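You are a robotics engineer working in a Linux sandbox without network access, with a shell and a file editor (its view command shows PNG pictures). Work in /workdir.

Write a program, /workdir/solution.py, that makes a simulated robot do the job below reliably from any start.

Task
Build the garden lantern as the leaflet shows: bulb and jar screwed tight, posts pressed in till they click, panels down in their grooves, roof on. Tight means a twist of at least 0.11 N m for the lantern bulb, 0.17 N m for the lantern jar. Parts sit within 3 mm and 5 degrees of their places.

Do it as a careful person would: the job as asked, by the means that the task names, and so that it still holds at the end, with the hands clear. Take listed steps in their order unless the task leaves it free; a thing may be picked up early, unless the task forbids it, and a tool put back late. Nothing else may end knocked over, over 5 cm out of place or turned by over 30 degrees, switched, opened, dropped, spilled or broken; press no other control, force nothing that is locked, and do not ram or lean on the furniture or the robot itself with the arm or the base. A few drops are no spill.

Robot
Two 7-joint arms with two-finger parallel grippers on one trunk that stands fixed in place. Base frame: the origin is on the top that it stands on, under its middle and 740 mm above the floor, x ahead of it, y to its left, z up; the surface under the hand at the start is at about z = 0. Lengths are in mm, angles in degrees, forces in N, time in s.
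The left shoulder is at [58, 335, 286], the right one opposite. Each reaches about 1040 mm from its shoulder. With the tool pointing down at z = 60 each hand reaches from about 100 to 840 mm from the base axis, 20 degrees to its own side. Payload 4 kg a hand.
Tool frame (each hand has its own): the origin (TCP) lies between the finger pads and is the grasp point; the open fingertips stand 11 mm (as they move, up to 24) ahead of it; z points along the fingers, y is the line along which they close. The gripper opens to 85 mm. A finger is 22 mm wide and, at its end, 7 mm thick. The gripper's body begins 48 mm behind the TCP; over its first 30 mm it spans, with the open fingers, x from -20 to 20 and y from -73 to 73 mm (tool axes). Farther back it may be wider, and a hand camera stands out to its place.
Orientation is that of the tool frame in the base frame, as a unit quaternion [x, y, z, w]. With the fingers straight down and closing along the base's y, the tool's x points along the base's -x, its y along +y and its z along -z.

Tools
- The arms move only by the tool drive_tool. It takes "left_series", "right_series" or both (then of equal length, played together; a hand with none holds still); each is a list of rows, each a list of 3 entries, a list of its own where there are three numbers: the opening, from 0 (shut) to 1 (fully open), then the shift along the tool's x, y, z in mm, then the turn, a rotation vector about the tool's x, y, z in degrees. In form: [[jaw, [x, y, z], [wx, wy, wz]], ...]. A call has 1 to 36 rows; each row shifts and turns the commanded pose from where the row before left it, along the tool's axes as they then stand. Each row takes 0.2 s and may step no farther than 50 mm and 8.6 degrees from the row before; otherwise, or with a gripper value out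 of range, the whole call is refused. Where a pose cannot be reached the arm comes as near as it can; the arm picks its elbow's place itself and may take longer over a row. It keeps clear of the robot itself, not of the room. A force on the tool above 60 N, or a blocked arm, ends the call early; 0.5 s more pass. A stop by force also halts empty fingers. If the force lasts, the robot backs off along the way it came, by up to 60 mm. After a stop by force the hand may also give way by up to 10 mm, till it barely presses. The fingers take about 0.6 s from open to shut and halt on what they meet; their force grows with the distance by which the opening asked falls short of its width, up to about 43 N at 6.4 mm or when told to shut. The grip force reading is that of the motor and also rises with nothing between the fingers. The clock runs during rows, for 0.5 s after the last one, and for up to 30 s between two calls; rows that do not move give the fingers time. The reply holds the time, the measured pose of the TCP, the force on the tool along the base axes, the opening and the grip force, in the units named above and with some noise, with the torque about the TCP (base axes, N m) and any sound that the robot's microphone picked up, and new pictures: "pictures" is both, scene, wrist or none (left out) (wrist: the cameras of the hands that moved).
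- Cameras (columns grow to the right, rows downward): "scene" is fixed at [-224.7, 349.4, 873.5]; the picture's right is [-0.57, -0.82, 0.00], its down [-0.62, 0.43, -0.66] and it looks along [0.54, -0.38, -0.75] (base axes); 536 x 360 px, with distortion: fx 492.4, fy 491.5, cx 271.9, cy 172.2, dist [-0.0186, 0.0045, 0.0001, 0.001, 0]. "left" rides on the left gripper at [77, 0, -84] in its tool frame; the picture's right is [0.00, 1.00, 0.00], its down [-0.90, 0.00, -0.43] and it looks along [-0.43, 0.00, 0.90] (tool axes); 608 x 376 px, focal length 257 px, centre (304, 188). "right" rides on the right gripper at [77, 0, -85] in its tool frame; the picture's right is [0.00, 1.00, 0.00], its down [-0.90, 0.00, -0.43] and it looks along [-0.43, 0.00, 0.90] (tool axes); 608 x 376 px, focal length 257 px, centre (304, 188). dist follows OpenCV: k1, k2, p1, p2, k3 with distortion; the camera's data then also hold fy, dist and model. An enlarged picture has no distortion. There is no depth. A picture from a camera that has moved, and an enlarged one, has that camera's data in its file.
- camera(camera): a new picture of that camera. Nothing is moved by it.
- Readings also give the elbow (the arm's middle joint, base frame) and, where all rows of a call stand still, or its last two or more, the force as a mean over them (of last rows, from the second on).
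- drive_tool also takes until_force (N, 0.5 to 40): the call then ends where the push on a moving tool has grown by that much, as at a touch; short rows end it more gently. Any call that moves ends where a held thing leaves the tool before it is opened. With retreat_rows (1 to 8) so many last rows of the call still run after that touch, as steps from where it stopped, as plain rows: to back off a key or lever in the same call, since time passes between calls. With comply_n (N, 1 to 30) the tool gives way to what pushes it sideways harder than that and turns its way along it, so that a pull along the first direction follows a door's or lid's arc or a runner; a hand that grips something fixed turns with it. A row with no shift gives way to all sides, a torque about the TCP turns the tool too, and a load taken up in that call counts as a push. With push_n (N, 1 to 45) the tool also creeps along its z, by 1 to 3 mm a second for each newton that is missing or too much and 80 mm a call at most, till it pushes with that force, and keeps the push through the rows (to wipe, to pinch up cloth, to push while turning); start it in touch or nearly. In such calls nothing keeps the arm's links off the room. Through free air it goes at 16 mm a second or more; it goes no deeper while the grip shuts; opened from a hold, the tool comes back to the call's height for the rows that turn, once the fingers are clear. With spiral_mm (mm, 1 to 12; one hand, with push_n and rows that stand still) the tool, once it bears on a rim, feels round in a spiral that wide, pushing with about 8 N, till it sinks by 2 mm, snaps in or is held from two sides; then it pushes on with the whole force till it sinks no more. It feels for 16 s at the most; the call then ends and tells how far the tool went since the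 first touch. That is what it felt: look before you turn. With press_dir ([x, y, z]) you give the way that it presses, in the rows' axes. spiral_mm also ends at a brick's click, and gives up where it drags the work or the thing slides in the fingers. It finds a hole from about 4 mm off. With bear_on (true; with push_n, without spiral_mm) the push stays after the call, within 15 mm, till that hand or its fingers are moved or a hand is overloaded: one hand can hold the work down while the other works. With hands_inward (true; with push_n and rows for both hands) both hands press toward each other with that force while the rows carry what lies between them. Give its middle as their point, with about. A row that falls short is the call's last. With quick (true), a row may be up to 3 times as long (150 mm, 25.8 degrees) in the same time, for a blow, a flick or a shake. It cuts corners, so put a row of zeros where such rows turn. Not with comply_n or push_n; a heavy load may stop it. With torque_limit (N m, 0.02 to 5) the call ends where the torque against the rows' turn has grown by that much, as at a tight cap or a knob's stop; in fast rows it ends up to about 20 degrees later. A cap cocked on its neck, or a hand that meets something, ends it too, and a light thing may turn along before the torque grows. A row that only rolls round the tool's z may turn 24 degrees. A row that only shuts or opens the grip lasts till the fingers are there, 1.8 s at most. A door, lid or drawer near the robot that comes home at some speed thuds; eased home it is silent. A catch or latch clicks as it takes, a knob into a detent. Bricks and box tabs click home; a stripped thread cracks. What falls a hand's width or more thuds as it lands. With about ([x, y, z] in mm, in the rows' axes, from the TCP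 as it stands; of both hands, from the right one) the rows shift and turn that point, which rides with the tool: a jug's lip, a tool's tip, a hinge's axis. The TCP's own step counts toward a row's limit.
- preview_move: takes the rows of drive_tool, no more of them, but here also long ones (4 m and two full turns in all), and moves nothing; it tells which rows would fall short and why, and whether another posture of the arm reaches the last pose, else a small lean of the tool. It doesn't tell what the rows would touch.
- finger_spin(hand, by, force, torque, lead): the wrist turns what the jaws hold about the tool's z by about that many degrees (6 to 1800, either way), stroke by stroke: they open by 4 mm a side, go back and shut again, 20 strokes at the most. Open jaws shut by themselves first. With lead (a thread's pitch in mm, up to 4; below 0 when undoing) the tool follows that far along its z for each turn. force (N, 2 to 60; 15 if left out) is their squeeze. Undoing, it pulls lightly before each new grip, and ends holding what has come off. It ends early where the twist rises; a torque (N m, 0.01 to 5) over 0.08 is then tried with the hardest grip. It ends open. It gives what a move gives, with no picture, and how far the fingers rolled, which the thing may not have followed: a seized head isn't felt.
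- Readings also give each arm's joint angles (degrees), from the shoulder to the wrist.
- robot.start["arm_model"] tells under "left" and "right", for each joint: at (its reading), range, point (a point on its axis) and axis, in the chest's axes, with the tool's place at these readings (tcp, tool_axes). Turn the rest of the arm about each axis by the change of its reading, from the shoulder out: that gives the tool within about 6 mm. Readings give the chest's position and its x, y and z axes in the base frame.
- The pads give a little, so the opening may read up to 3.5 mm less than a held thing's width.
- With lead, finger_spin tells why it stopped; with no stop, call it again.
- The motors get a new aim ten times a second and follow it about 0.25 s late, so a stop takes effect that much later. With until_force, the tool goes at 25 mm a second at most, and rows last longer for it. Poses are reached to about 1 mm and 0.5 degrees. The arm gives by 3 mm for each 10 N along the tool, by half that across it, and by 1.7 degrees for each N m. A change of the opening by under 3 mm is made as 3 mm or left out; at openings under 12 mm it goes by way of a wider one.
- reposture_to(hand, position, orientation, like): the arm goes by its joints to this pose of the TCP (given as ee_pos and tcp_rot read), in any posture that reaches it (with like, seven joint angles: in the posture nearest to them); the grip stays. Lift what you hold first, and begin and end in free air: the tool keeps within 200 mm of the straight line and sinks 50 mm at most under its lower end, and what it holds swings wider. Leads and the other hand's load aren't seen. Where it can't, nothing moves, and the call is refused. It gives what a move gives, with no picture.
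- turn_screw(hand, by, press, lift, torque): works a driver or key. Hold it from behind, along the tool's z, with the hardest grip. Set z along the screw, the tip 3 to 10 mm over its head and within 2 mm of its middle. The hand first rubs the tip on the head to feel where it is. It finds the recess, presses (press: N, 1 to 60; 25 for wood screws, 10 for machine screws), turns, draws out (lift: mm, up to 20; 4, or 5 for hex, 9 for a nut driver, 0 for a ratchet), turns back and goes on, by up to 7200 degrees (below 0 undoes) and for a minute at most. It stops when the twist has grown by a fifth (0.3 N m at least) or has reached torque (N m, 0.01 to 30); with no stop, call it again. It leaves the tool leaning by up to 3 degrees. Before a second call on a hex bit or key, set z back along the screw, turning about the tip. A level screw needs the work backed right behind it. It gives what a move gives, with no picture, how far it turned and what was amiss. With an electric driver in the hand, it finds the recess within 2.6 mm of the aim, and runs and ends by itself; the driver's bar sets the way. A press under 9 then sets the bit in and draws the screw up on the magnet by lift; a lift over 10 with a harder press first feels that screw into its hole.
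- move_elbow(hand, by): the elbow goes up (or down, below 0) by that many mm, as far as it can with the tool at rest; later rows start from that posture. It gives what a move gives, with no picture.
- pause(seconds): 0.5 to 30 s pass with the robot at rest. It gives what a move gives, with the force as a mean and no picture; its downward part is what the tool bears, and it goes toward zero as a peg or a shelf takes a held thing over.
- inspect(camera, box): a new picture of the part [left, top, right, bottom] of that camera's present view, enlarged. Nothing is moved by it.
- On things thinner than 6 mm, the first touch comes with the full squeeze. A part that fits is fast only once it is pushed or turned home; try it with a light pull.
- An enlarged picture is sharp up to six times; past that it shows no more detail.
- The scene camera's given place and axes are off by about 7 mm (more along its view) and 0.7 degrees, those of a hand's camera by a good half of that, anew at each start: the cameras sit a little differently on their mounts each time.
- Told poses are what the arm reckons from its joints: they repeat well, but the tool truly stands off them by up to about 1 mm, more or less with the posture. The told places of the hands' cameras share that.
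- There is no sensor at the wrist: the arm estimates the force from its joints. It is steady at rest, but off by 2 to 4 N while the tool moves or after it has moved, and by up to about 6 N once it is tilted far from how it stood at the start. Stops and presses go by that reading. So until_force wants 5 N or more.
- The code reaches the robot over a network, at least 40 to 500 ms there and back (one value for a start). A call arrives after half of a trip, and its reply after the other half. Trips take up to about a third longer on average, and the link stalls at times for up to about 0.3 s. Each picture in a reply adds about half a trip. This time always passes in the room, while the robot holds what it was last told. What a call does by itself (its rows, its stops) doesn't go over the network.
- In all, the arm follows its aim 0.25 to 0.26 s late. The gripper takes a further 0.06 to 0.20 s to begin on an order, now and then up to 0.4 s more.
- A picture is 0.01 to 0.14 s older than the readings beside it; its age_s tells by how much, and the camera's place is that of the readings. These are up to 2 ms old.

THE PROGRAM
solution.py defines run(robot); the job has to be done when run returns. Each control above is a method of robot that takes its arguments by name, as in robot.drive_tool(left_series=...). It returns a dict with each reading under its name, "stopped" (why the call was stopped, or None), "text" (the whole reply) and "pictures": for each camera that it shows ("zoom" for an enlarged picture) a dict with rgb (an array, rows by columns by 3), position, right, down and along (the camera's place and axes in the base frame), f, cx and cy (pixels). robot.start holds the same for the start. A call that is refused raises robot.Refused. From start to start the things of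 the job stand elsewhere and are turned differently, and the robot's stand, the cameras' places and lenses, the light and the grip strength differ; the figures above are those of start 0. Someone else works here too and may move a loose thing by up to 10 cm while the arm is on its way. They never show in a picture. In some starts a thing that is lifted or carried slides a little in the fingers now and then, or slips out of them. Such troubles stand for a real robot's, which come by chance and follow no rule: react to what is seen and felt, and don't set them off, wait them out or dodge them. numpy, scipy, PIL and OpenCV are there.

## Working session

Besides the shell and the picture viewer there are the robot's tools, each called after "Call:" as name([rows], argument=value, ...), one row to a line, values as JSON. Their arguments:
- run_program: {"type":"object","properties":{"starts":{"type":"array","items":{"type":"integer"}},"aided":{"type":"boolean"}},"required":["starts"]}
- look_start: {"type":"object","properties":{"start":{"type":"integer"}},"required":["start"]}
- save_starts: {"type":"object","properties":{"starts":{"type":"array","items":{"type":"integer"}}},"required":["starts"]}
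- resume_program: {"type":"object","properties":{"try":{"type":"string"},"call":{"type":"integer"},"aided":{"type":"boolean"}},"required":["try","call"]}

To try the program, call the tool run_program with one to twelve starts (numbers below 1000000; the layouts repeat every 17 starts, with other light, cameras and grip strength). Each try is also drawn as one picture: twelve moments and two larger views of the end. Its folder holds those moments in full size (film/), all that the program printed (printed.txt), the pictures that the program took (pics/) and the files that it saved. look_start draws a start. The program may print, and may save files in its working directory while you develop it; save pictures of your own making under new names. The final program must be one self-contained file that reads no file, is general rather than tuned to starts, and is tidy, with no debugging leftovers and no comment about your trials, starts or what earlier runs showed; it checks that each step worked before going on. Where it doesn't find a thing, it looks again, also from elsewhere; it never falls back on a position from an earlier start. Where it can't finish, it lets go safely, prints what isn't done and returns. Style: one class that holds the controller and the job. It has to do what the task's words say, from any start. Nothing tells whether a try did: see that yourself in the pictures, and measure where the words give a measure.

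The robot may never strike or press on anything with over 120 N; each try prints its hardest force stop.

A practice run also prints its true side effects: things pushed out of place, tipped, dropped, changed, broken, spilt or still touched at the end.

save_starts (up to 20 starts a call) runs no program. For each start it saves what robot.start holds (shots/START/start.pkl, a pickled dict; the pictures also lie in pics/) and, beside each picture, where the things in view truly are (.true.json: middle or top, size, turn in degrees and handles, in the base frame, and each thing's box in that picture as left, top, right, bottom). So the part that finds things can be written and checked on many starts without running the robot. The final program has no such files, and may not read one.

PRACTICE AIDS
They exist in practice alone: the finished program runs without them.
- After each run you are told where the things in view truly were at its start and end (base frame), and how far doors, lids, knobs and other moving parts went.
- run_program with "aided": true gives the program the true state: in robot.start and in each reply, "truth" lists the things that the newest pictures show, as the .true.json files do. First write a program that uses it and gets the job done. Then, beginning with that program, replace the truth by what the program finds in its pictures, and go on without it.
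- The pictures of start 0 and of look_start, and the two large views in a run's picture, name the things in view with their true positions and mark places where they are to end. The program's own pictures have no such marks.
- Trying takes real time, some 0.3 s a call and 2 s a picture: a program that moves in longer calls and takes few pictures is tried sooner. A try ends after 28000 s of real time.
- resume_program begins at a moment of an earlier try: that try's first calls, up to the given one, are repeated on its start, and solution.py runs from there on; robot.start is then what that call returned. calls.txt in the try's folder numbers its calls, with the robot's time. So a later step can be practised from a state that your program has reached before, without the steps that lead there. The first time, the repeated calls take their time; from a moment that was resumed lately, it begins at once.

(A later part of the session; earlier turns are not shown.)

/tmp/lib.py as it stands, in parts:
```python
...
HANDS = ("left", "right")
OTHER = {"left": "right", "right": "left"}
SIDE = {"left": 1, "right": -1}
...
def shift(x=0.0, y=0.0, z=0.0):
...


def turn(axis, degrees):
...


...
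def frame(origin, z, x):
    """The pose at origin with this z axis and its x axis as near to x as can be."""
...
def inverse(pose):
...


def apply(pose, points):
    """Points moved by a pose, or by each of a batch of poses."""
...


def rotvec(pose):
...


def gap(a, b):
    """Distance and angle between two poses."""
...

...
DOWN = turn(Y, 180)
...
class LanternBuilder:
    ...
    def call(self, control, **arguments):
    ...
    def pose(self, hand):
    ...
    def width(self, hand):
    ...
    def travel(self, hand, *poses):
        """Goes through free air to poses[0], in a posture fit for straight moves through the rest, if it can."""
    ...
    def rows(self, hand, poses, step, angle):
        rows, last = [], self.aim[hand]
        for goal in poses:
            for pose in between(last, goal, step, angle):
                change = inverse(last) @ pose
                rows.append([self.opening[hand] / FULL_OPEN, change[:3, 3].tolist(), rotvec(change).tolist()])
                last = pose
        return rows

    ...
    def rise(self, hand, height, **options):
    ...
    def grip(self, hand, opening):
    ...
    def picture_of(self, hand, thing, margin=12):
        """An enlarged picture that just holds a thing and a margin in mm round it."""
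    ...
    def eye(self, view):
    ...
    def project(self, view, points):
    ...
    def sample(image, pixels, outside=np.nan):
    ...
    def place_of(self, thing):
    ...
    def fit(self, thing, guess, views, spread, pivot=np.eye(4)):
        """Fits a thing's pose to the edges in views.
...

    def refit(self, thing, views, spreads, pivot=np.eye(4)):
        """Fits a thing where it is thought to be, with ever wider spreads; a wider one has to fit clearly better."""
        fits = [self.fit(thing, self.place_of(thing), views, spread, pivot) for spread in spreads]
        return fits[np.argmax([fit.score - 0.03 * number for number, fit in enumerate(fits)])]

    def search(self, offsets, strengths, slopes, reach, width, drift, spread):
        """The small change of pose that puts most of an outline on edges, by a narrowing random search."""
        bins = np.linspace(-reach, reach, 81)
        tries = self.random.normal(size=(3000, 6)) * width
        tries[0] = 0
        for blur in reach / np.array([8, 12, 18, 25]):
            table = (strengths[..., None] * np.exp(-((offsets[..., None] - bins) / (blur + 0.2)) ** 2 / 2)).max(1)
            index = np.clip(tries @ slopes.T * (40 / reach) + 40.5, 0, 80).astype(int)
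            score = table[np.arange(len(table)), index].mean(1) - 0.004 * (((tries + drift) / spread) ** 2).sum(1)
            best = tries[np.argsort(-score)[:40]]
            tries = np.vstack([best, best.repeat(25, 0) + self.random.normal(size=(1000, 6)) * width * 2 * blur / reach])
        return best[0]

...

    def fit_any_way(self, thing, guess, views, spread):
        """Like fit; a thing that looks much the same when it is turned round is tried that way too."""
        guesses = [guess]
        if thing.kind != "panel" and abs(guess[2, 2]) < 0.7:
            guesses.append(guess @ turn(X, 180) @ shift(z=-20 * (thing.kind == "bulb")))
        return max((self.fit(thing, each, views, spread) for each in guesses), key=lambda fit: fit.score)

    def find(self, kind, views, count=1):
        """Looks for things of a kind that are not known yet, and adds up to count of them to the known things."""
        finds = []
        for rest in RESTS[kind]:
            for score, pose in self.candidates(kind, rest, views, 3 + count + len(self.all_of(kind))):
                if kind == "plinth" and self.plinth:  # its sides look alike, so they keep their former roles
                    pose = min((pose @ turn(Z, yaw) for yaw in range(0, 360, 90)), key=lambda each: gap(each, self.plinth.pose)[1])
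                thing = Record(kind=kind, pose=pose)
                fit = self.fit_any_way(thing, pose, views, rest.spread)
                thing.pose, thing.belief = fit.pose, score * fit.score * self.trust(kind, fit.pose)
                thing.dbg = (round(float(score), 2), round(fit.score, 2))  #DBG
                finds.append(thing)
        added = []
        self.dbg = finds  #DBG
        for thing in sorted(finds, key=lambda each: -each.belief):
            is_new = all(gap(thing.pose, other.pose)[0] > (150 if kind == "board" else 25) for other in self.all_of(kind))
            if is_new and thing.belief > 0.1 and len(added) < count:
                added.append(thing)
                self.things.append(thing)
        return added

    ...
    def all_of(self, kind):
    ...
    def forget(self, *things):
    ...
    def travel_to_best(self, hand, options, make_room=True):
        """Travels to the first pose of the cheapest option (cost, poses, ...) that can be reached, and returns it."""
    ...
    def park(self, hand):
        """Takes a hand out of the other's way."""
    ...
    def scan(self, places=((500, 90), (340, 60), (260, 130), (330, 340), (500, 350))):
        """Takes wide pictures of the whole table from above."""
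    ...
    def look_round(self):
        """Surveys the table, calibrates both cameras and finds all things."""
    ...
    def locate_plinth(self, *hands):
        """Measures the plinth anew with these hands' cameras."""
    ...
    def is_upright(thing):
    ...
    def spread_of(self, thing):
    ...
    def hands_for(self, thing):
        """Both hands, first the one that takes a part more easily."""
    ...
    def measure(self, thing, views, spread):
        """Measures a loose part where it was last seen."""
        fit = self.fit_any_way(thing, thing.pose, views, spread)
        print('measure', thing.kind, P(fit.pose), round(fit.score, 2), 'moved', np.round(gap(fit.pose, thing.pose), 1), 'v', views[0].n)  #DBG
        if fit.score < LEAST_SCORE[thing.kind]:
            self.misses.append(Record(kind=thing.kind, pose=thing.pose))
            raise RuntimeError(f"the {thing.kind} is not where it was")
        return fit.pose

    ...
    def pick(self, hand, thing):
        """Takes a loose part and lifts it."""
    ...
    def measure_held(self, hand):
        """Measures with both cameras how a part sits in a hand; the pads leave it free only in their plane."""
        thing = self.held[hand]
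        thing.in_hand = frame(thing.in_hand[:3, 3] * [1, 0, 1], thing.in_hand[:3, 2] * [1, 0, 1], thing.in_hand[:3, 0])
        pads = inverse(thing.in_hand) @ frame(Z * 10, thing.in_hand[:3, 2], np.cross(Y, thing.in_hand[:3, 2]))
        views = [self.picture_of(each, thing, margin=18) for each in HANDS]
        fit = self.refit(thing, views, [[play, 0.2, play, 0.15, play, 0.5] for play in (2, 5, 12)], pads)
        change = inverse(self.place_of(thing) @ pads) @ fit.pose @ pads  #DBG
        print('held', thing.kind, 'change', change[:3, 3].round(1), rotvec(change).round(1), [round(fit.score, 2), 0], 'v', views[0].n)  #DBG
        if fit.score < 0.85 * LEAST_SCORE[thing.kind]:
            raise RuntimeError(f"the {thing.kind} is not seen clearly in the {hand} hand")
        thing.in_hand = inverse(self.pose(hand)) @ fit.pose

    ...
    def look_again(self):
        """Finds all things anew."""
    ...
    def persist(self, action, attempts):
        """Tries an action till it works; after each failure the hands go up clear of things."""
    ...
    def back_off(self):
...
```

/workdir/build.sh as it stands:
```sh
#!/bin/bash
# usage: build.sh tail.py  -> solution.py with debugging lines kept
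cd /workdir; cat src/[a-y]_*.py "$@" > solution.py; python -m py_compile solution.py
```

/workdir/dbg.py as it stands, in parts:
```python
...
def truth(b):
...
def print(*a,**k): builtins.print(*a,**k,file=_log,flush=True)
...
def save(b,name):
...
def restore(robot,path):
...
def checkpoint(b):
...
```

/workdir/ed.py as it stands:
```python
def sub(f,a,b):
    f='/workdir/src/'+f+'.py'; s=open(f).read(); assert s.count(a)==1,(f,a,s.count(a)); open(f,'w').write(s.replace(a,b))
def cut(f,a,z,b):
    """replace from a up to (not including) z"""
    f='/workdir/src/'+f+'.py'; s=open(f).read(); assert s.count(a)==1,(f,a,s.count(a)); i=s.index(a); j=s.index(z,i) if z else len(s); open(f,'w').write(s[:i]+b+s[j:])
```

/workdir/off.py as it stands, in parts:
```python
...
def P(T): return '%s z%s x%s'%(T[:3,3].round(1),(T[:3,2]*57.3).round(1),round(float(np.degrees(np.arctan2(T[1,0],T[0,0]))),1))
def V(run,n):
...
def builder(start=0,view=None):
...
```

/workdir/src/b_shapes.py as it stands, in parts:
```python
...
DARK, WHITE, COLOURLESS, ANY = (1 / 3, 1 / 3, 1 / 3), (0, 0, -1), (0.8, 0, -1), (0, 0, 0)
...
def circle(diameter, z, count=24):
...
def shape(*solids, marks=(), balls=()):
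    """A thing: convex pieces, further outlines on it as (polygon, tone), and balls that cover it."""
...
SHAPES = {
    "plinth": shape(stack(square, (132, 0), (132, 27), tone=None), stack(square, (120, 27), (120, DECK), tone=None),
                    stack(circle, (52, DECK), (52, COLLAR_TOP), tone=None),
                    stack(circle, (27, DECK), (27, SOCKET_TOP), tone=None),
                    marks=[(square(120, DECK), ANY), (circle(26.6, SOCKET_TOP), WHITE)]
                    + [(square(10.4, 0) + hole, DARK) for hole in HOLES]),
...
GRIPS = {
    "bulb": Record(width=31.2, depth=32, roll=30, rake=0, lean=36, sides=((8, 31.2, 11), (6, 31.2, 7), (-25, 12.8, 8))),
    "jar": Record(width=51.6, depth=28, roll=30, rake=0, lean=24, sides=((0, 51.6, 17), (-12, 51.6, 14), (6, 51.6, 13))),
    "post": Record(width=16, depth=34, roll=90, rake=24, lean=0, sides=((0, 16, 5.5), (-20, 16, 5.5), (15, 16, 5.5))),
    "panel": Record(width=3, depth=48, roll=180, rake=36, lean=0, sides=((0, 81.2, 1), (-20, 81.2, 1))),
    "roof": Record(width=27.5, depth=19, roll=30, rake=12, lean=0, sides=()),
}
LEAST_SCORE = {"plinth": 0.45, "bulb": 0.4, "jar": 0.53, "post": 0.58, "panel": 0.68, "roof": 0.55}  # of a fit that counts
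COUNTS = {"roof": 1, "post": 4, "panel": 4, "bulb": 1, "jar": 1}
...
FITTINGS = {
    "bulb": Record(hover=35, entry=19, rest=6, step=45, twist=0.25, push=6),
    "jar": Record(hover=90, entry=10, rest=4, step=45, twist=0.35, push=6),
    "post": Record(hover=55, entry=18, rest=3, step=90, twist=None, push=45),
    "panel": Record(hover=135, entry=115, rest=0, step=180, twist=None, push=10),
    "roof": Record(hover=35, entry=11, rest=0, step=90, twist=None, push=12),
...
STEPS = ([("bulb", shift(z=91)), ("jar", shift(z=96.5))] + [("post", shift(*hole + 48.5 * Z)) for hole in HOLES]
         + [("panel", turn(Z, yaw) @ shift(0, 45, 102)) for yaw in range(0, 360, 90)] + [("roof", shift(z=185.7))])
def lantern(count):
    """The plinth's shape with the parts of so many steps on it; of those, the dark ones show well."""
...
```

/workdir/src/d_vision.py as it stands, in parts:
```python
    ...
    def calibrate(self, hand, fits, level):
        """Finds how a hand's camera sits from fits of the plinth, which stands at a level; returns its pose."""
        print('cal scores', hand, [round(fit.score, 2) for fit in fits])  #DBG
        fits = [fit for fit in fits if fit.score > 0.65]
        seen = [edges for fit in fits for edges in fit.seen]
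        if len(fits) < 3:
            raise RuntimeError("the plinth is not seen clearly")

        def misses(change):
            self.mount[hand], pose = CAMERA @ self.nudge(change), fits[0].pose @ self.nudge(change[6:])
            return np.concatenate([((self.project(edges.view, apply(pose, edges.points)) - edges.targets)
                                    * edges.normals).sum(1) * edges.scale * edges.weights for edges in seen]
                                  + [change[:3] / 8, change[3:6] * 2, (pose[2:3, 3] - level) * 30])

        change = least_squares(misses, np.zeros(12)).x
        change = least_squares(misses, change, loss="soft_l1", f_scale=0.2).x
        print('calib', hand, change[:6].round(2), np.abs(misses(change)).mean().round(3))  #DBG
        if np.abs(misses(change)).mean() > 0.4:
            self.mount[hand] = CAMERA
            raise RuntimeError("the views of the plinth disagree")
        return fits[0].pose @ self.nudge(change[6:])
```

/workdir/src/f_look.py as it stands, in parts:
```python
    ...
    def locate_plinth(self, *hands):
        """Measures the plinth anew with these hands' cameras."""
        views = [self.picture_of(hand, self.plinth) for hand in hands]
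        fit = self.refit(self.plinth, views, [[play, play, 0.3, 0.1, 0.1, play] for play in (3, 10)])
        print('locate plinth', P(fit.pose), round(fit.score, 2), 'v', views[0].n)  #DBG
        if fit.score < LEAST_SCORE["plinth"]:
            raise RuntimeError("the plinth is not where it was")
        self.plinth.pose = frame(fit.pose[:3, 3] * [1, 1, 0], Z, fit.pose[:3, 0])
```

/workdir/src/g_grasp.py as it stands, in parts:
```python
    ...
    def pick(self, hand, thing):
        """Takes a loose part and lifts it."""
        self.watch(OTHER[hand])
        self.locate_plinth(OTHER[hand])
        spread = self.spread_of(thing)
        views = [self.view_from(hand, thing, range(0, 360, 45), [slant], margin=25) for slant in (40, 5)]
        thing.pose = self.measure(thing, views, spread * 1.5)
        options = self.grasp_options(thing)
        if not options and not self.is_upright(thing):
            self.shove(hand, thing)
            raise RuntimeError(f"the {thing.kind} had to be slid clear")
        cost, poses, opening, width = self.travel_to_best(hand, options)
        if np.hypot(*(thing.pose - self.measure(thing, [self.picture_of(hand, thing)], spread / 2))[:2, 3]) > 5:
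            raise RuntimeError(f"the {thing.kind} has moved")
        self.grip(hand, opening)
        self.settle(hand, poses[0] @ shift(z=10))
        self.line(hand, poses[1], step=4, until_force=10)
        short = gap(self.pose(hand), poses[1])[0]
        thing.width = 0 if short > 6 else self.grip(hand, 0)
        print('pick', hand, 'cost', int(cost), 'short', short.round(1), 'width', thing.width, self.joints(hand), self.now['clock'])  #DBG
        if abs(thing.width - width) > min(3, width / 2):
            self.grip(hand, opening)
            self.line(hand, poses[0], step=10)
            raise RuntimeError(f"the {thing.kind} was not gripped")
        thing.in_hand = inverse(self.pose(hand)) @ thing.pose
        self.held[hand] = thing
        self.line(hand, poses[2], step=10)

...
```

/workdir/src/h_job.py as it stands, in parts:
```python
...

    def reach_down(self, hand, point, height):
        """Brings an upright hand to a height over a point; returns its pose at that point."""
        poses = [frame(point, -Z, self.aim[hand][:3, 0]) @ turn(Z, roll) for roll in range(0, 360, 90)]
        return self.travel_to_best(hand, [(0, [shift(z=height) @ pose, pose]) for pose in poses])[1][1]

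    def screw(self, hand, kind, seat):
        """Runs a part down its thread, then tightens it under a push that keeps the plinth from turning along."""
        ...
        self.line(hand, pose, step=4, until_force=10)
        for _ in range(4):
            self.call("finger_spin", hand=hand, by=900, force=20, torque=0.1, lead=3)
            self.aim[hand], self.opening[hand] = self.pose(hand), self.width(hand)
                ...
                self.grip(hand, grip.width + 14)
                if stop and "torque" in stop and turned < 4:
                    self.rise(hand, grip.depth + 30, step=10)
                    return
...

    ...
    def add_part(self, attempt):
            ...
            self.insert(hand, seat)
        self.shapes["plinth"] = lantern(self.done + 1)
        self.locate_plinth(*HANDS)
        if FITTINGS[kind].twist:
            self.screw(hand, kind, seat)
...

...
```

View /workdir/v/a.png

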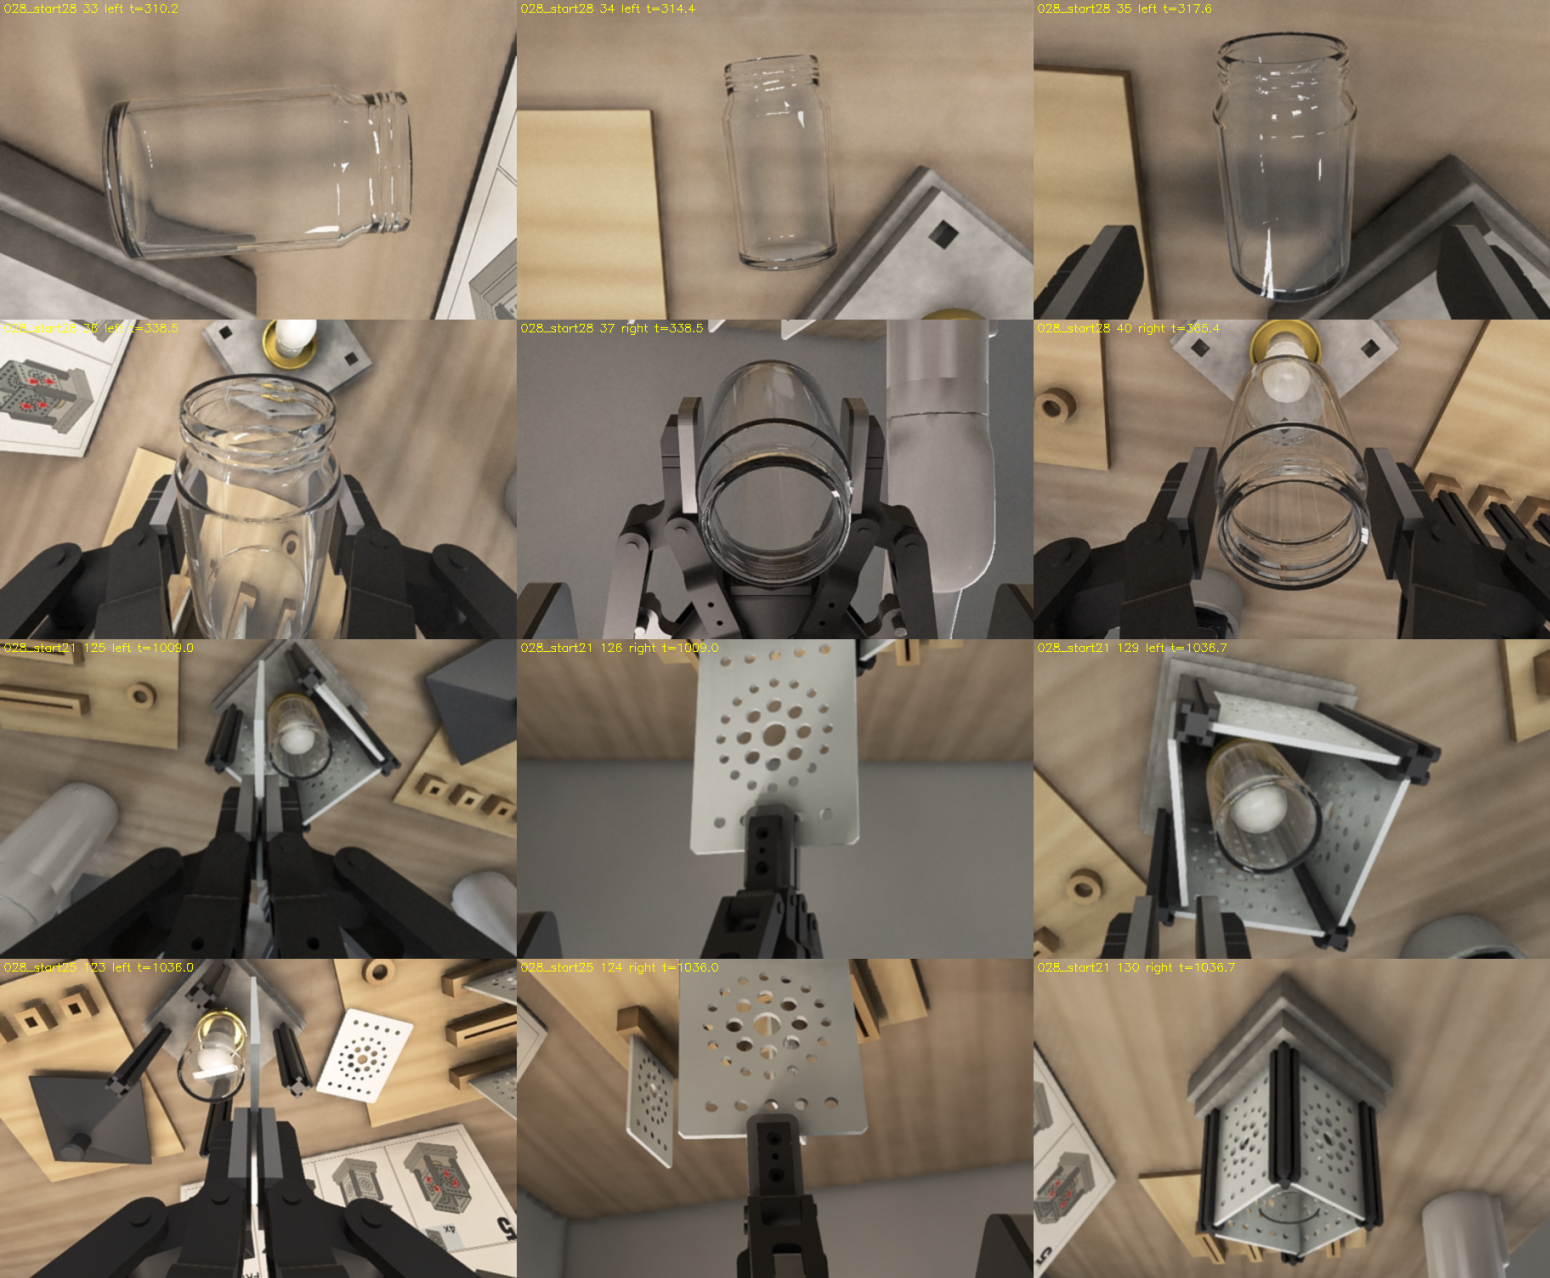

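```bash
cd /workdir && cat > t10.py <<'E'
from off import *
import re,sys
# jar / bulb flips: scores for both ways on all first measures
for r in sorted(glob.glob('runs/02[78]_*')):
    r=r[5:];T=open(f'runs/{r}/log.txt').read();out=[]
    for kind in('bulb','jar'):
        ns=[int(n) for n in re.findall(r'^measure %s.* v (\d+)'%kind,T,re.M)];n=ns[-2]
        vs=[V(r,n),V(r,n+1)];b=builder(5,vs[0]);t=b.all_of(kind)[0]
        if b.is_upright(t):continue
        sp=b.spread_of(t);fl=lambda p:p@turn(X,180)@shift(z=-20*(kind=='bulb'))
        t0=time.process_time()
        a=[b.fit(t,t.pose,vs,sp*1.5) for _ in range(4)];c=[b.fit(t,fl(t.pose),vs,sp*1.5) for _ in range(4)]
        dt=(time.process_time()-t0)/8
        a2=[b.fit(t,f.pose,vs,sp/2) for f in a];c2=[b.fit(t,f.pose,vs,sp/2) for f in c]
        S=lambda fs:'%d-%d'%(100*min(f.score for f in fs),100*max(f.score for f in fs))
        out.append(f'{kind} {S(a)}>{S(a2)} flip {S(c)}>{S(c2)}')
    print(r,*out,'dt %.2f'%dt,sep=' | ')
E
python t10.py
```

```text
027_start45 | bulb 71-71>71-71 flip 37-39>37-38 | jar 62-62>61-62 flip 59-59>59-59 | dt 0.08
027_start47 | bulb 59-59>59-59 flip 23-25>23-25 | jar 69-71>70-71 flip 60-60>61-62 | dt 0.07
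027_start49 | bulb 69-69>69-69 flip 27-37>28-36 | jar 74-75>75-75 flip 61-63>61-63 | dt 0.07
027_start53 | bulb 75-75>75-75 flip 24-25>25-26 | jar 74-74>73-74 flip 59-61>62-62 | dt 0.07
027_start55 | bulb 62-62>62-62 flip 28-28>27-28 | dt 0.07
027_start57 | bulb 63-63>63-63 flip 22-26>23-26 | jar 77-77>76-77 flip 64-65>64-65 | dt 0.07
027_start60 | bulb 62-62>62-62 flip 22-24>23-26 | jar 68-70>67-70 flip 63-63>61-64 | dt 0.07
027_start82 | bulb 68-68>68-68 flip 25-26>26-27 | jar 70-71>70-71 flip 57-58>57-57 | dt 0.07
028_start18 | bulb 70-70>69-69 flip 31-35>31-35 | jar 67-68>68-69 flip 57-58>58-59 | dt 0.08
028_start21 | bulb 62-62>62-62 flip 28-30>29-30 | dt 0.07
028_start25 | bulb 69-70>70-70 flip 26-29>28-29 | jar 69-70>70-71 flip 61-62>60-62 | dt 0.08
028_start28 | bulb 74-74>74-74 flip 42-42>41-42 | jar 58-65>58-59 flip 59-62>58-63 | dt 0.08
028_start51 | bulb 63-63>60-60 flip 25-28>28-29 | jar 70-71>70-72 flip 59-61>60-61 | dt 0.07
028_start52 | bulb 74-74>73-73 flip 37-38>38-38 | jar 72-73>72-73 flip 61-63>56-63 | dt 0.08
028_start54 | bulb 67-67>67-67 flip 24-25>25-25 | jar 62-62>66-69 flip 60-61>60-61 | dt 0.07
028_start56 | bulb 70-70>70-70 flip 35-37>36-38 | jar 71-71>68-68 flip 58-58>58-59 | dt 0.07
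```

```bash
cd /workdir && cat > t11.py <<'E'
from off import *
import re,sys
def neck(b,pose,vs):
    tot=[]
    for v in vs:
        grey=v.rgb.mean(2);r=[]
        for s in(-1,1):
            pts=np.array([circle(43,s*z) for z in np.arange(31,43,.3)])
            line=b.sample(grey,b.project(v,apply(pose,pts)))
            r.append(np.nanmedian(np.nanmean(np.abs(np.diff(line,axis=0)),0)))
        tot.append(r)
    return np.array(tot)
ims=[]
for r in sorted(glob.glob('runs/02[178]_*')):
    r=r[5:];T=open(f'runs/{r}/log.txt').read()
    ns=[int(n) for n in re.findall(r'^measure jar.* v (\d+)',T,re.M)]
    if len(ns)<2 or ns[-1]!=ns[-2]+2: continue
    n=ns[-2];vs=[V(r,n),V(r,n+1),V(r,n+2)];b=builder(5,vs[2]);t=b.all_of('jar')[0]
    if b.is_upright(t):continue
    if r=='028_start28': t.pose=t.pose@turn(X,180)
    e=neck(b,t.pose,vs)
    sp=b.spread_of(t);out=[]
    for marks in([],[(circle(43,z),ANY) for z in(-41,-37)],[(circle(41.7,-47),ANY),(circle(43,-41),ANY),(circle(43,-37),ANY),(circle(49,45),ANY)]):
        b.shapes['jar']=shape(*SHAPES['jar'].solids,marks=marks)
        a=b.fit(t,t.pose,vs[:2],sp*1.5);c=b.fit(t,t.pose@turn(X,180),vs[:2],sp*1.5)
        out.append('%d %+d z%.0f'%(100*a.score,100*(a.score-c.score),a.pose[2,3]))
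    print(r,(e[:,0]/e[:,1]).round(1),*out,sep=' | ')
E
python t11.py
```

```text
021_start27 | [2.5 0.9 4.8] | 67 +9 z25 | 55 +2 z25 | 57 +1 z25
021_start28 | [2.4 3.  8.1] | 65 +2 z26 | 61 +8 z26 | 62 +2 z27
021_start30 | [1.6 1.1 2. ] | 67 +10 z34 | 59 +6 z37 | 62 +9 z35
021_start33 | [2.3 1.9 0.7] | 73 +9 z33 | 68 +10 z36 | 70 +10 z36
021_start34 | [4.4 2.5 6.2] | 69 +11 z34 | 63 +12 z35 | 63 +12 z34
021_start36 | [4.3 1.8 3. ] | 72 +9 z36 | 68 +14 z35 | 67 +10 z35
021_start40 | [2.  1.6 2. ] | 73 +14 z36 | 63 +9 z35 | 65 +7 z35
021_start43 | [4.1 2.5 4.8] | 67 +9 z27 | 60 +9 z25 | 61 +8 z27
027_start45 | [ 7.7  5.2 10.1] | 62 +1 z25 | 60 +4 z25 | 66 +7 z25
027_start47 | [3.  1.3 2.3] | 71 +10 z34 | 62 +10 z34 | 64 +9 z36
027_start49 | [1.5 3.  4.8] | 74 +14 z26 | 66 +9 z26 | 68 +8 z26
027_start53 | [0.9 1.8 0.8] | 74 +14 z34 | 69 +16 z32 | 67 +6 z33
027_start57 | [5.3 1.7 1.1] | 77 +12 z35 | 70 +12 z35 | 72 +14 z35
027_start60 | [5.7 2.6 4.6] | 69 +5 z26 | 65 +15 z26 | 65 +14 z27
027_start82 | [4.9 2.2 6. ] | 71 +13 z36 | 61 +4 z34 | 65 +8 z36
028_start18 | [2.  2.5 0.9] | 66 +7 z21 | 60 +9 z21 | 63 +8 z21
028_start25 | [1.4 2.1 0.5] | 70 +6 z32 | 65 +6 z31 | 64 +4 z32
028_start28 | [2.7 3.3 4. ] | 67 +5 z21 | 64 +5 z26 | 66 +6 z27
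028_start51 | [3.6 3.1 4.4] | 69 +9 z35 | 64 +10 z35 | 67 +11 z35
028_start52 | [1.5 1.7 0.9] | 73 +11 z22 | 65 +3 z22 | 66 +8 z22
028_start54 | [1.1 2.8 9.6] | 68 +7 z32 | 59 +3 z32 | 66 +8 z35
028_start56 | [3.9 4.5 5.2] | 70 +12 z36 | 61 +11 z35 | 61 +8 z35
```

```bash
cd /workdir && cat > p1.py <<'E'
from ed import *
cut('d_vision','    def refit(','    def search(','''    def refit(self, thing, views, spreads, pivot=np.eye(4), slides=(0,)):
        """Fits a thing where it is thought to be; a wider spread or a slide along it has to fit clearly better."""
        fits = [self.fit(thing, self.place_of(thing) @ shift(z=-slide), views, spread, shift(z=slide) @ pivot)
                for slide in slides for spread in spreads]
        return max(fits, key=lambda fit: fit.score + 0.03 * (fit is fits[0]))

''')
cut('g_grasp','        views = [self.picture_of(each, thing, margin=18)','        change = inv','''        depth = GRIPS[thing.kind].depth
        views = [self.picture_of(each, thing, margin=0.8 * depth) for each in HANDS]
        fit = self.refit(thing, views, [[play, 0.2, play, 0.15, play, 0.5] for play in (2, 5, 12)], pads, range(0, depth, 10))
''')
sub('g_grasp','if fit.score < 0.85 * LEAST_SCORE[thing.kind]:','if fit.score < LEAST_SCORE[thing.kind]:')
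sub('b_shapes','"bulb": 0.4, "jar": 0.53, "post": 0.58, "panel": 0.68, "roof": 0.55','"bulb": 0.32, "jar": 0.5, "post": 0.58, "panel": 0.66, "roof": 0.5')
cut('e_find','    def fit_any_way(','    def find(','''    def ridges(self, view, pose, end):
        """How much a view ripples along one end of a jar, as it does at the thread."""
        rings = np.array([circle(43, end * z) for z in np.arange(31, 43, 0.3)])
        lines = self.sample(view.rgb.mean(2), self.project(view, apply(pose, rings)), outside=0)
        return np.median(np.abs(np.diff(lines, axis=0)).mean(0)) + 0.1

    def fit_any_way(self, thing, guess, views, spread):
        """Like fit; a thing that looks much the same when it is turned round is tried that way too."""
        def merit(fit):
            ratios = [self.ridges(view, fit.pose, -1) / self.ridges(view, fit.pose, 1) for view in views]
            return fit.score + 0.04 * (thing.kind == "jar") * np.clip(np.log(ratios), -1.5, 1.5).mean()

        guesses = [guess]
        if thing.kind != "panel" and abs(guess[2, 2]) < 0.7:
            guesses.append(guess @ turn(X, 180) @ shift(z=-20 * (thing.kind == "bulb")))
        return max((self.fit(thing, each, views, spread) for each in guesses), key=merit)

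''')
E
python p1.py; cat > t12.py <<'E'
from off import *
import re,sys
for r,n in(('028_start21',125),('028_start25',123),('028_start21',114)):
    vs=[V(r,n),V(r,n+1)];b=builder(5,vs[0]);t=max(b.all_of('panel'),key=lambda t:t.pose[2,3]);tool=shift(*b.offset['left'])@vs[0].tool
    ih=inverse(tool)@t.pose;pads=inverse(ih)@frame(Z*10,ih[:3,2],np.cross(Y,ih[:3,2]))
    f=b.refit(t,vs,[[p,.2,p,.15,p,.5] for p in(2,5,12)],pads,range(0,48,10));print(r,n,P(inverse(t.pose)@f.pose),f.score)
res={}
for r in sorted(glob.glob('runs/02[78]_*')):
    r=r[5:];T=open(f'runs/{r}/log.txt').read()
    for i,part in enumerate(T.split('DONE')[:-1]):
        n=int(re.findall(r'^locate.* v (\d+)',part,re.M)[-1]);vs=[V(r,n),V(r,n+1)];b=builder(5,vs[0]);pl=b.all_of('plinth')[0]
        f=b.refit(pl,vs,[[p,p,.3,.1,.1,p] for p in(3,10)]);pl.pose=frame(f.pose[:3,3]*[1,1,0],Z,f.pose[:3,0]);b.shapes['plinth']=lantern(i)
        kind,seat=STEPS[i];t=Record(kind=kind,pose=pl.pose@seat@shift(z=FITTINGS[kind].rest))
        f=b.refit(t,vs,[[p,p,p,p,p,2*p] for p in(.5,1.5,4)]);d=inverse(t.pose)@f.pose
        row=np.r_[f.score,np.abs(d[:3,3]),np.abs(rotvec(d))];res.setdefault(kind,[]).append(row)
        if kind=='panel' and (row[1:].max()>3 or f.score<.6): print(r,i,row)
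for k,v in res.items(): v=np.array(v);print(k,'score',np.percentile(v[:,0],[0,10,50]),'90%',np.percentile(v[:,1:],90,axis=0),'max',v[:,1:].max(0))
E
python t12.py
```

```text
028_start21 125 [  0.6   0.1 -30.6] z[-0.3  0.  57.3] x0.3 0.8922958432154309
028_start25 123 [ -0.4   0.1 -43.2] z[-0.1 -0.  57.3] x-0.0 0.9167469286721402
028_start21 114 [ 0.2  0.  -5.8] z[-0.1  0.1 57.3] x0.0 0.8819073387061591
027_start49 7 [0.98 0.33 0.   3.16 0.08 1.23 0.25]
028_start21 9 [ 0.89  2.1   1.    0.3   0.3   0.01 14.31]
bulb score [0.52 0.53 0.64] 90% [0.36 0.63 0.55 0.79 0.23 1.43] max [0.57 1.17 1.52 1.82 2.51 4.32]
jar score [0.67 0.69 0.72] 90% [1.83 2.   3.32 2.33 1.39 3.75] max [2.02 2.21 4.62 3.53 1.91 4.27]
post score [0.78 0.85 0.89] 90% [0.35 0.46 2.71 0.25 0.27 1.07] max [0.46 1.53 5.27 1.   0.43 1.49]
panel score [0.85 0.87 0.95] 90% [0.   0.68 1.07 0.36 0.41 0.28] max [ 2.1   1.    3.16  1.07  1.23 14.31]
roof score [0.76 0.76 0.78] 90% [0.29 0.41 0.46 0.54 0.38 0.12] max [0.52 0.46 0.5  0.61 0.51 0.25]
```

```bash
cd /workdir && cat > p2.py <<'E'
from ed import *
sub('b_shapes','"panel": Record(hover=135,','"panel": Record(hover=160,')
sub('f_look','''"""Measures the plinth anew with these hands' cameras."""''','''"""Measures the plinth anew with these hands' cameras; returns the views."""''')
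sub('f_look','''        self.plinth.pose = frame(fit.pose[:3, 3] * [1, 1, 0], Z, fit.pose[:3, 0])
''','''        self.plinth.pose = frame(fit.pose[:3, 3] * [1, 1, 0], Z, fit.pose[:3, 0])
        return views
''')
sub('d_vision','.mean() > 0.4:','.mean() > 0.6:')
sub('g_grasp','''        if np.hypot(*(thing.pose - self.measure(thing, [self.picture_of(hand, thing)], spread / 2))[:2, 3]) > 5:
''','''        change = self.measure(thing, [self.picture_of(hand, thing)], spread / 2) - thing.pose
        if np.linalg.norm(change[:2, 3]) > 5 or np.linalg.norm(change[:3, 2]) > 0.5:
''')
sub('g_grasp','''raise RuntimeError(f"the {thing.kind} has moved")''','''raise RuntimeError(f"the {thing.kind} does not lie as it did")''')
sub('h_job','''        self.shapes["plinth"] = lantern(self.done + 1)
        self.locate_plinth(*HANDS)
''','''        self.check_seat(hand, kind, seat)
''')
sub('h_job','''    def reach_down(''','''    def check_seat(self, hand, kind, seat):
        """Looks at a part that has been let go in its seat; one that stands askew is taken out again."""
        before, after = lantern(self.done), lantern(self.done + 1)
        self.shapes["plinth"] = after
        views = self.locate_plinth(*HANDS)
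        if FITTINGS[kind].twist:
            return  # its thread draws it straight
        self.shapes["plinth"] = before
        thing = Record(kind=kind, pose=self.plinth.pose @ seat @ shift(z=FITTINGS[kind].rest))
        fit = self.refit(thing, views, [[play] * 5 + [2 * play] for play in (0.5, 1.5, 4)])
        print('seat', kind, P(inverse(thing.pose) @ fit.pose), round(fit.score, 2))  #DBG
        if np.linalg.norm((fit.pose - thing.pose)[:2, 3]) > 3 or gap(fit.pose, thing.pose)[1] > 4:
            thing.pose = fit.pose
            self.things.append(thing)
            self.pick(hand, thing)
            raise RuntimeError(f"the {kind} stood askew")
        self.shapes["plinth"] = after

    def reach_down(''')
sub('h_job','''            for _ in range(4):
                if abs(self.grip''','''            balks = 0
            for _ in range(6):
                if abs(self.grip''')
sub('h_job','''                if stop and "torque" in stop and turned < 4:
''','''                balks = balks + 1 if stop and "torque" in stop and turned < 4 else 0
                if balks == 2:
''')
E
python p2.py; cat e7.py; grep -n -E " 91[0-9]\.|91[5-9]" runs/028_start25/calls.txt | cut -c1-120 | head -6; ls runs/028_start25/*.ck
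```

```text
def run(robot):
    b=restore(robot,'021_start28/step6');h='left';R={};rng=np.random.default_rng(1)
    V=[(28,0),(42,0),(15,0),(28,1.5),(35,0)];k=0
    for t in sorted(b.all_of('panel'),key=lambda t:-t.pose[0,3])[:3]:
        views=[b.view_from(h,t,range(0,360,45),[s],margin=25) for s in (40,5)];t.pose=b.measure(t,views,b.spread_of(t)*1.5)
        _,poses,_,_=b.travel_to_best(h,b.grasp_options(t));b.grip(h,16);b.settle(h,poses[1]);b.grip(h,0)
        home=shift(*(np.array([470,330,200])[k//40]-poses[1][0,3],-110))@poses[1];b.line(h,shift(z=140)@poses[1],shift(z=140)@home,step=10);b.line(h,shift(z=-13)@home,step=5,until_force=8);home=b.pose(h);b.grip(h,13)
        for n in range(40):
            d,o=V[k%len(V)];k+=1
            g=home@shift(rng.normal()*1,rng.normal()*.6,d-28)@turn(rng.normal(size=3),.3)
            b.line(h,g,step=8,rest=0);b.grip(h,o);z=b.pose(h)[2,3];ff=b.now[h+'_finger_force']
            up=shift(z=30)@g;b.line(h,up,up@turn(Z,10),up,step=10,rest=0)
            b.line(h,shift(z=-3)@g,step=4,until_force=8,rest=0);s=b.pose(h)[2,3]-z
            R.setdefault((d,o),[ff]).append(round(float(s),1))
            b.grip(h,13)
            if s<-2 or s>d-3: print('lost',d,o);break
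        b.rise(h,100);b.forget(t);k=(k+39)//40*40
    for v,r in R.items():print(v,'force',r[0],'n',len(r)-1,'median',np.median(r[1:]),[x for x in r[1:] if abs(x)>1])
410:410 913.5 s drive_tool
411:411 913.6 s inspect
412:412 917.7 s reposture_to
413:413 919.0 s drive_tool
runs/028_start25/step0.ck
runs/028_start25/step1.ck
runs/028_start25/step2.ck
runs/028_start25/step3.ck
runs/028_start25/step4.ck
runs/028_start25/step5.ck
runs/028_start25/step6.ck
```

```bash
cd /workdir && cat > e8.py <<'E'
def run(robot):
    b=restore(robot,'028_start25/step6')
    for h in HANDS: b.aim[h]=b.pose(h);b.opening[h]=b.width(h)
    b.back_off();b.look_again();b.call('pause',seconds=.5);save(b,'looked')
    al=b.all_of
    b.all_of=lambda k:sorted(al(k),key=lambda t:t.pose[2,3])
    f=b.fetch;b.fetch=lambda k,a:f(k,0)
    globals()['checkpoint']=lambda b:0
    b.persist(b.add_part,2)
E
./build.sh dbg.py e8.py
```

```text
(no output)
```

Call:
resume_program(try="028_start25", call=413)

```text
start 25: the program crashed; ended at 919 s after 2 calls; force stops 0; side effects: none; picture: runs/029_start25/film.png
truly, at the start (base frame, mm): lantern plinth middle [283.0, 5.0, 40.0], turned 118.0 degrees; pierced panel middle [248.0, 292.0, 65.0], turned -87.0 degrees; pierced panel middle [308.0, 296.0, 65.0], turned -87.0 degrees; pierced panel middle [368.0, 299.0, 65.0], turned -87.0 degrees; pierced panel middle [428.0, 302.0, 65.0], turned -87.0 degrees; lantern roof middle [365.0, -203.0, 45.0], turned -109.0 degrees; lantern bulb middle [490.0, 122.0, 15.0], turned -51.0 degrees; lantern jar middle [375.0, 170.0, 35.0], turned -19.0 degrees; grooved post middle [219.0, -143.0, 77.0], turned -90.0 degrees; grooved post middle [219.0, -197.0, 77.0], turned -90.0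 degrees; grooved post middle [219.0, -251.0, 77.0], turned -90.0 degrees; grooved post middle [220.0, -305.0, 77.0], turned -90.0 degrees; panel board middle [341.0, 253.0, 16.0], turned -87.0 degrees; lantern leaflet middle [616.0, 63.0, 133.0], turned -89.0 degrees; post board middle [314.0, -224.0, 14.0], turned -90.0 degrees
truly, at the end (base frame, mm): lantern plinth middle [283.0, 6.0, 40.0], turned 119.0 degrees; pierced panel middle [373.0, 145.0, 11.0], turned -114.0 degrees; pierced panel middle [308.0, 296.0, 65.0], turned -87.0 degrees; pierced panel middle [368.0, 299.0, 65.0], turned -87.0 degrees; pierced panel middle [428.0, 302.0, 65.0], turned -87.0 degrees; lantern roof middle [365.0, -203.0, 45.0], turned -109.0 degrees; lantern bulb middle [283.0, 6.0, 91.0], turned 179.0 degrees; lantern jar middle [283.0, 6.0, 97.0], turned -92.0 degrees; grooved post middle [344.0, -13.0, 95.0], turned -62.0 degrees; grooved post middle [265.0, -55.0, 95.0], turned -61.0 degrees; grooved post middle [222.0, 24.0, 95.0], turned -152.0 degrees; grooved post middle [301.0, 67.0, 95.0], turned -151.0 degrees; panel board middle [341.0, 253.0, 16.0], turned -87.0 degrees; post board middle [314.0, -224.0, 14.0], turned -90.0 degrees; lantern leaflet middle [616.0, 63.0, 133.0], turned -89.0 degrees
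Traceback (most recent call last):
  File "solution.py", line 1438, in run
    b.back_off();b.look_again();b.call('pause',seconds=.5);save(b,'looked')
    ~~~~~~~~~~^^
  File "solution.py", line 1375, in back_off
    self.rise(hand, max(0, 230 - self.aim[hand][2, 3]), step=5, until_force=25)
    ~~~~~~~~~^^^^^^^^^^^^^^^^^^^^^^^^^^^^^^^^^^^^^^^^^^^^^^^^^^^^^^^^^^^^^^^^^^
  File "solution.py", line 525, in rise
    return self.line(hand, shift(z=height) @ self.aim[hand], **options)
           ~~~~~~~~~^^^^^^^^^^^^^^^^^^^^^^^^^^^^^^^^^^^^^^^^^^^^^^^^^^^
  File "solution.py", line 510, in line
    self.call("drive_tool", **{hand + "_series": rows[first:first + 36]}, **options)
    ~~~~~~~~~^^^^^^^^^^^^^^^^^^^^^^^^^^^^^^^^^^^^^^^^^^^^^^^^^^^^^^^^^^^^^^^^^^^^^^^
  File "solution.py", line 248, in call
    reply = getattr(self.robot, control)(**arguments)
Refused: 1.0035294117647058 is not a number from 0 to 1
```

```bash
cd /workdir && python -c "
from ed import *
sub('h_job','with suppress(RuntimeError):','with suppress(RuntimeError, self.robot.Refused):')"; sed -i 's/b.opening\[h\]=b.width(h)/b.opening[h]=min(85,b.width(h))/' e8.py; ./build.sh dbg.py e8.py
```

```text
(no output)
```

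Call:
resume_program(try="028_start25", call=413)

```text
start 25: the program ran to its end; ended at 1169 s after 126 calls; force stops 0; side effects: none; picture: runs/030_start25/film.png
truly, at the start (base frame, mm): lantern plinth middle [283.0, 5.0, 40.0], turned 118.0 degrees; pierced panel middle [248.0, 292.0, 65.0], turned -87.0 degrees; pierced panel middle [308.0, 296.0, 65.0], turned -87.0 degrees; pierced panel middle [368.0, 299.0, 65.0], turned -87.0 degrees; pierced panel middle [428.0, 302.0, 65.0], turned -87.0 degrees; lantern roof middle [365.0, -203.0, 45.0], turned -109.0 degrees; lantern bulb middle [490.0, 122.0, 15.0], turned -51.0 degrees; lantern jar middle [375.0, 170.0, 35.0], turned -19.0 degrees; grooved post middle [219.0, -143.0, 77.0], turned -90.0 degrees; grooved post middle [219.0, -197.0, 77.0], turned -90.0 degrees; grooved post middle [219.0, -251.0, 77.0], turned -90.0 degrees; grooved post middle [220.0, -305.0, 77.0], turned -90.0 degrees; panel board middle [341.0, 253.0, 16.0], turned -87.0 degrees; lantern leaflet middle [616.0, 63.0, 133.0], turned -89.0 degrees; post board middle [314.0, -224.0, 14.0], turned -90.0 degrees
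truly, at the end (base frame, mm): lantern plinth middle [283.0, 6.0, 40.0], turned 119.0 degrees; pierced panel middle [439.0, 36.0, 2.0], turned -84.0 degrees; pierced panel middle [308.0, 296.0, 65.0], turned -87.0 degrees; pierced panel middle [368.0, 299.0, 65.0], turned -87.0 degrees; pierced panel middle [428.0, 303.0, 65.0], turned -87.0 degrees; lantern roof middle [365.0, -203.0, 45.0], turned -109.0 degrees; lantern jar middle [283.0, 6.0, 97.0], turned -92.0 degrees; grooved post middle [344.0, -13.0, 95.0], turned -62.0 degrees; grooved post middle [265.0, -55.0, 95.0], turned -61.0 degrees; grooved post middle [222.0, 24.0, 95.0], turned -152.0 degrees; grooved post middle [301.0, 67.0, 95.0], turned -151.0 degrees; lantern leaflet middle [616.0, 63.0, 133.0], turned -89.0 degrees; panel board middle [341.0, 253.0, 16.0], turned -87.0 degrees; post board middle [314.0, -224.0, 14.0], turned -90.0 degrees
```

```bash
cd /workdir && grep -v -E "^   (post|board|racks|stands|leaflet|foot|roof|plinth)|^locate" runs/030_start25/log.txt | cut -c1-170
```

```text
find plinth [('[283.1   5.4  -1.1] z[-0.  -0.  57.3] x28.4', (0.69, 0.87), 6)]
   panel [309.  296.1  64.2] z[ 0.2  0.1 57.3] x93.2 (1, 0.91)
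   panel [368.9 299.3  66. ] z[-0.3  0.  57.3] x93.2 (1, 0.91)
   panel [428.9 302.4  65.8] z[-0.2  0.1 57.3] x93.1 (1, 0.87)
   panel [373.8 144.7  10.4] z[ 52.4 -23.3  -0. ] x66.0 (0.91, 0.93)
measure panel [373.6 144.4  11.5] z[ 52.4 -23.2   0.1] x66.1 0.94 moved [1.2 1.9] v 12
measure panel [373.5 144.5  10.6] z[ 52.4 -23.2   0.1] x66.1 0.98 moved [1.  1.9] v 14
pick left cost 0 short 0.7 width 28.7 [ 23.   36.1 -14.5 121.   27.1  26.  -35.6] 1034.0
At 1039 s: the panel was not gripped.
At  ['add_part', '<lambda>', 'fetch', 'pick']
find plinth [('[283.3   5.2  -1.2] z[-0.  -0.  57.3] x28.3', (0.69, 0.85), 6)]
   panel [309.1 296.1  64.3] z[ 0.2 -0.3 57.3] x93.2 (1, 0.93)
   panel [368.9 299.4  65.3] z[-0.  -0.  57.3] x93.1 (1, 0.95)
   panel [428.8 302.6  65.3] z[-0.  -0.  57.3] x93.2 (1, 0.91)
   panel [381.9 155.2  10.3] z[ 53.  -21.9  -0. ] x67.6 (0.89, 0.93)
measure panel [381.3 155.1  10.9] z[ 53.  -21.8   0. ] x67.6 0.97 moved [0.8 0.1] v 26
measure panel [381.3 154.8  10.3] z[ 53.  -21.8  -0.1] x67.6 0.98 moved [0.7 0.2] v 28
pick left cost 45 short 1.9 width 81.2 [ -1.3  45.6 -43.2 121.3  56.7  35.9 119.9] 1138.9
held panel change [ 0.9 -0.1  1.1] [-0.1  0.4  0.3] [0.82, 0] v 29
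  !drive_tool t 1164.4 p [384.9 -33.4 329.8] F [5.  3.  1.7] T [-0.37, 0.3, 0.82] w 18.8 j7 7.7 | heard: thud / stopped in row 2 (left hand): the held thing left the tool
  !drive_tool t 1166.3 p [372.2 -12.7 317.2] F [4.  2.2 2.7] T [-0.47, 0.09, 0.64] w 18.8 j7 8.8 | heard: thud
At 1166 s: the panel has left the left hand.
At  ['add_part', '<lambda>', 'fetch', 'hand_over', 'settle', 'line', 'call']
```

```bash
cd /workdir && python pv.py 030_start25 2 14 28 29 30; python -c "
import cv2; a=cv2.imread('v/a.png'); cv2.imwrite('v/a.png',cv2.resize(a,None,fx=.8,fy=.8,interpolation=cv2.INTER_AREA))"; tail -22 runs/030_start25/calls.txt | tr '\n' ';'
```

```text
518 1129.2 s inspect;519 1130.3 s drive_tool;520 1131.8 s drive_tool;521 1133.1 s drive_tool;522 1137.0 s drive_tool;523 1138.9 s drive_tool;524 1142.7 s drive_tool;525 1145.1 s reposture_to;526 1147.6 s reposture_to;527 1148.8 s drive_tool;528 1149.9 s drive_tool;529 1153.4 s reposture_to;530 1156.6 s reposture_to;531 1159.9 s reposture_to;532 1161.1 s drive_tool;533 1161.3 s inspect;534 1161.5 s inspect;535 1163.7 s drive_tool;536 1164.4 s drive_tool;537 1166.3 s drive_tool;538 1167.6 s drive_tool;539 1168.9 s drive_tool;
```

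View /workdir/v/a.png

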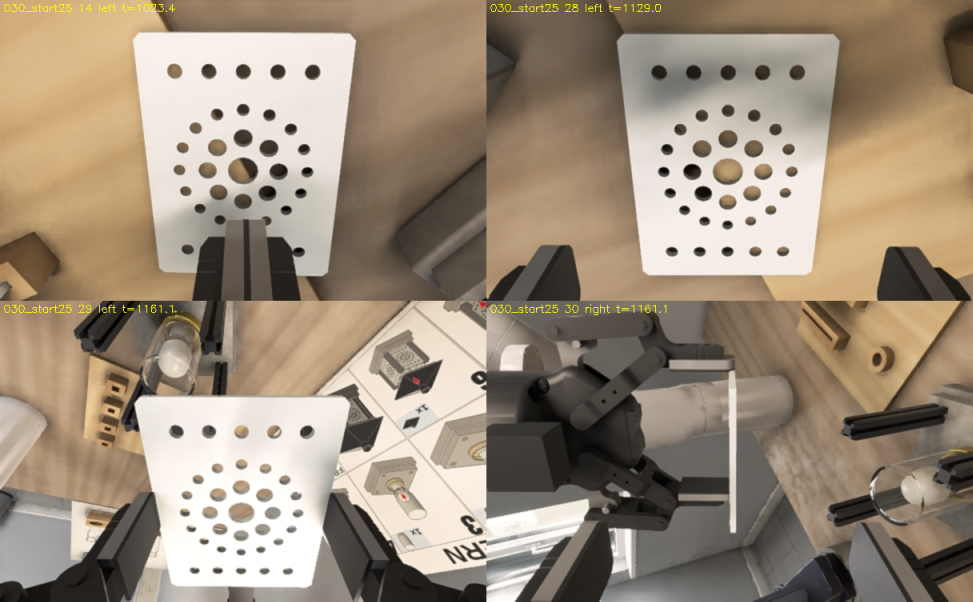

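```bash
cd /workdir && cat > e9.py <<'E'
def drop(b,kind,seat,s,rng):
    t=b.all_of(kind)[0];h=b.hands_for(t)[0];b.pick(h,t)
    a=b.aim[h];goal=(shift(z=FITTINGS[kind].hover)@b.plinth.pose@seat)[:3,3]-b.place_of(t)[:3,3]
    if s>.9: b.rise(h,max(0,goal[2]))
    p=shift(*goal*[s,s,0]+Z*max(0,goal[2]))@a;c=shift(*(p@t.in_hand)[:3,3])
    b.travel_to_best(h,[(rng.uniform(0,200),[c@turn(Z,y)@turn(rng.normal(size=3),3)@inverse(c)@p]) for y in range(0,360,40)])
    b.held[h]=None;b.forget(t);b.grip(h,t.width+6);b.call('pause',seconds=2)
def run(robot):
    b=LanternBuilder(robot);b.look_round();checkpoint(b);rng=np.random.default_rng(int(b.plinth.pose[0,3]))
    if b.plinth.pose[1,3]>15:
        for s,(k,seat) in zip((.15,.45,.75,1),STEPS[2:]): drop(b,k,seat,s,rng)
    else:
        b.done=2;STEPS[0]=STEPS[1]=('bulb',shift(z=0))
        while b.done<6+(b.plinth.pose[1,3]<-55): assert b.persist(b.add_part,2)
        for s,(k,seat) in zip((.8,.45,1,.15),STEPS[b.done:10]): drop(b,k,seat,s,rng)
        drop(b,*STEPS[10],rng.uniform(.2,.8),rng)
    b.scan();b.call('pause',seconds=.5);save(b,'dropped');print('last view',b.npic)
    T={}
    for h in HANDS:
        b.park(OTHER[h]);b.travel(h,shift(400,SIDE[h]*100,400)@DOWN)
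        T.update({(t['name'],tuple(np.round(t['centre'],-1))):t for t in truth(b)})
    for t in T.values():
        if t['name'].split()[-1] in('post','panel','roof') and (t['tilt']>3 or 'roof' in t['name']): print('T',t['name'],t['centre'],t['tilt'])
E
./build.sh dbg.py e9.py
```

```text
(no output)
```

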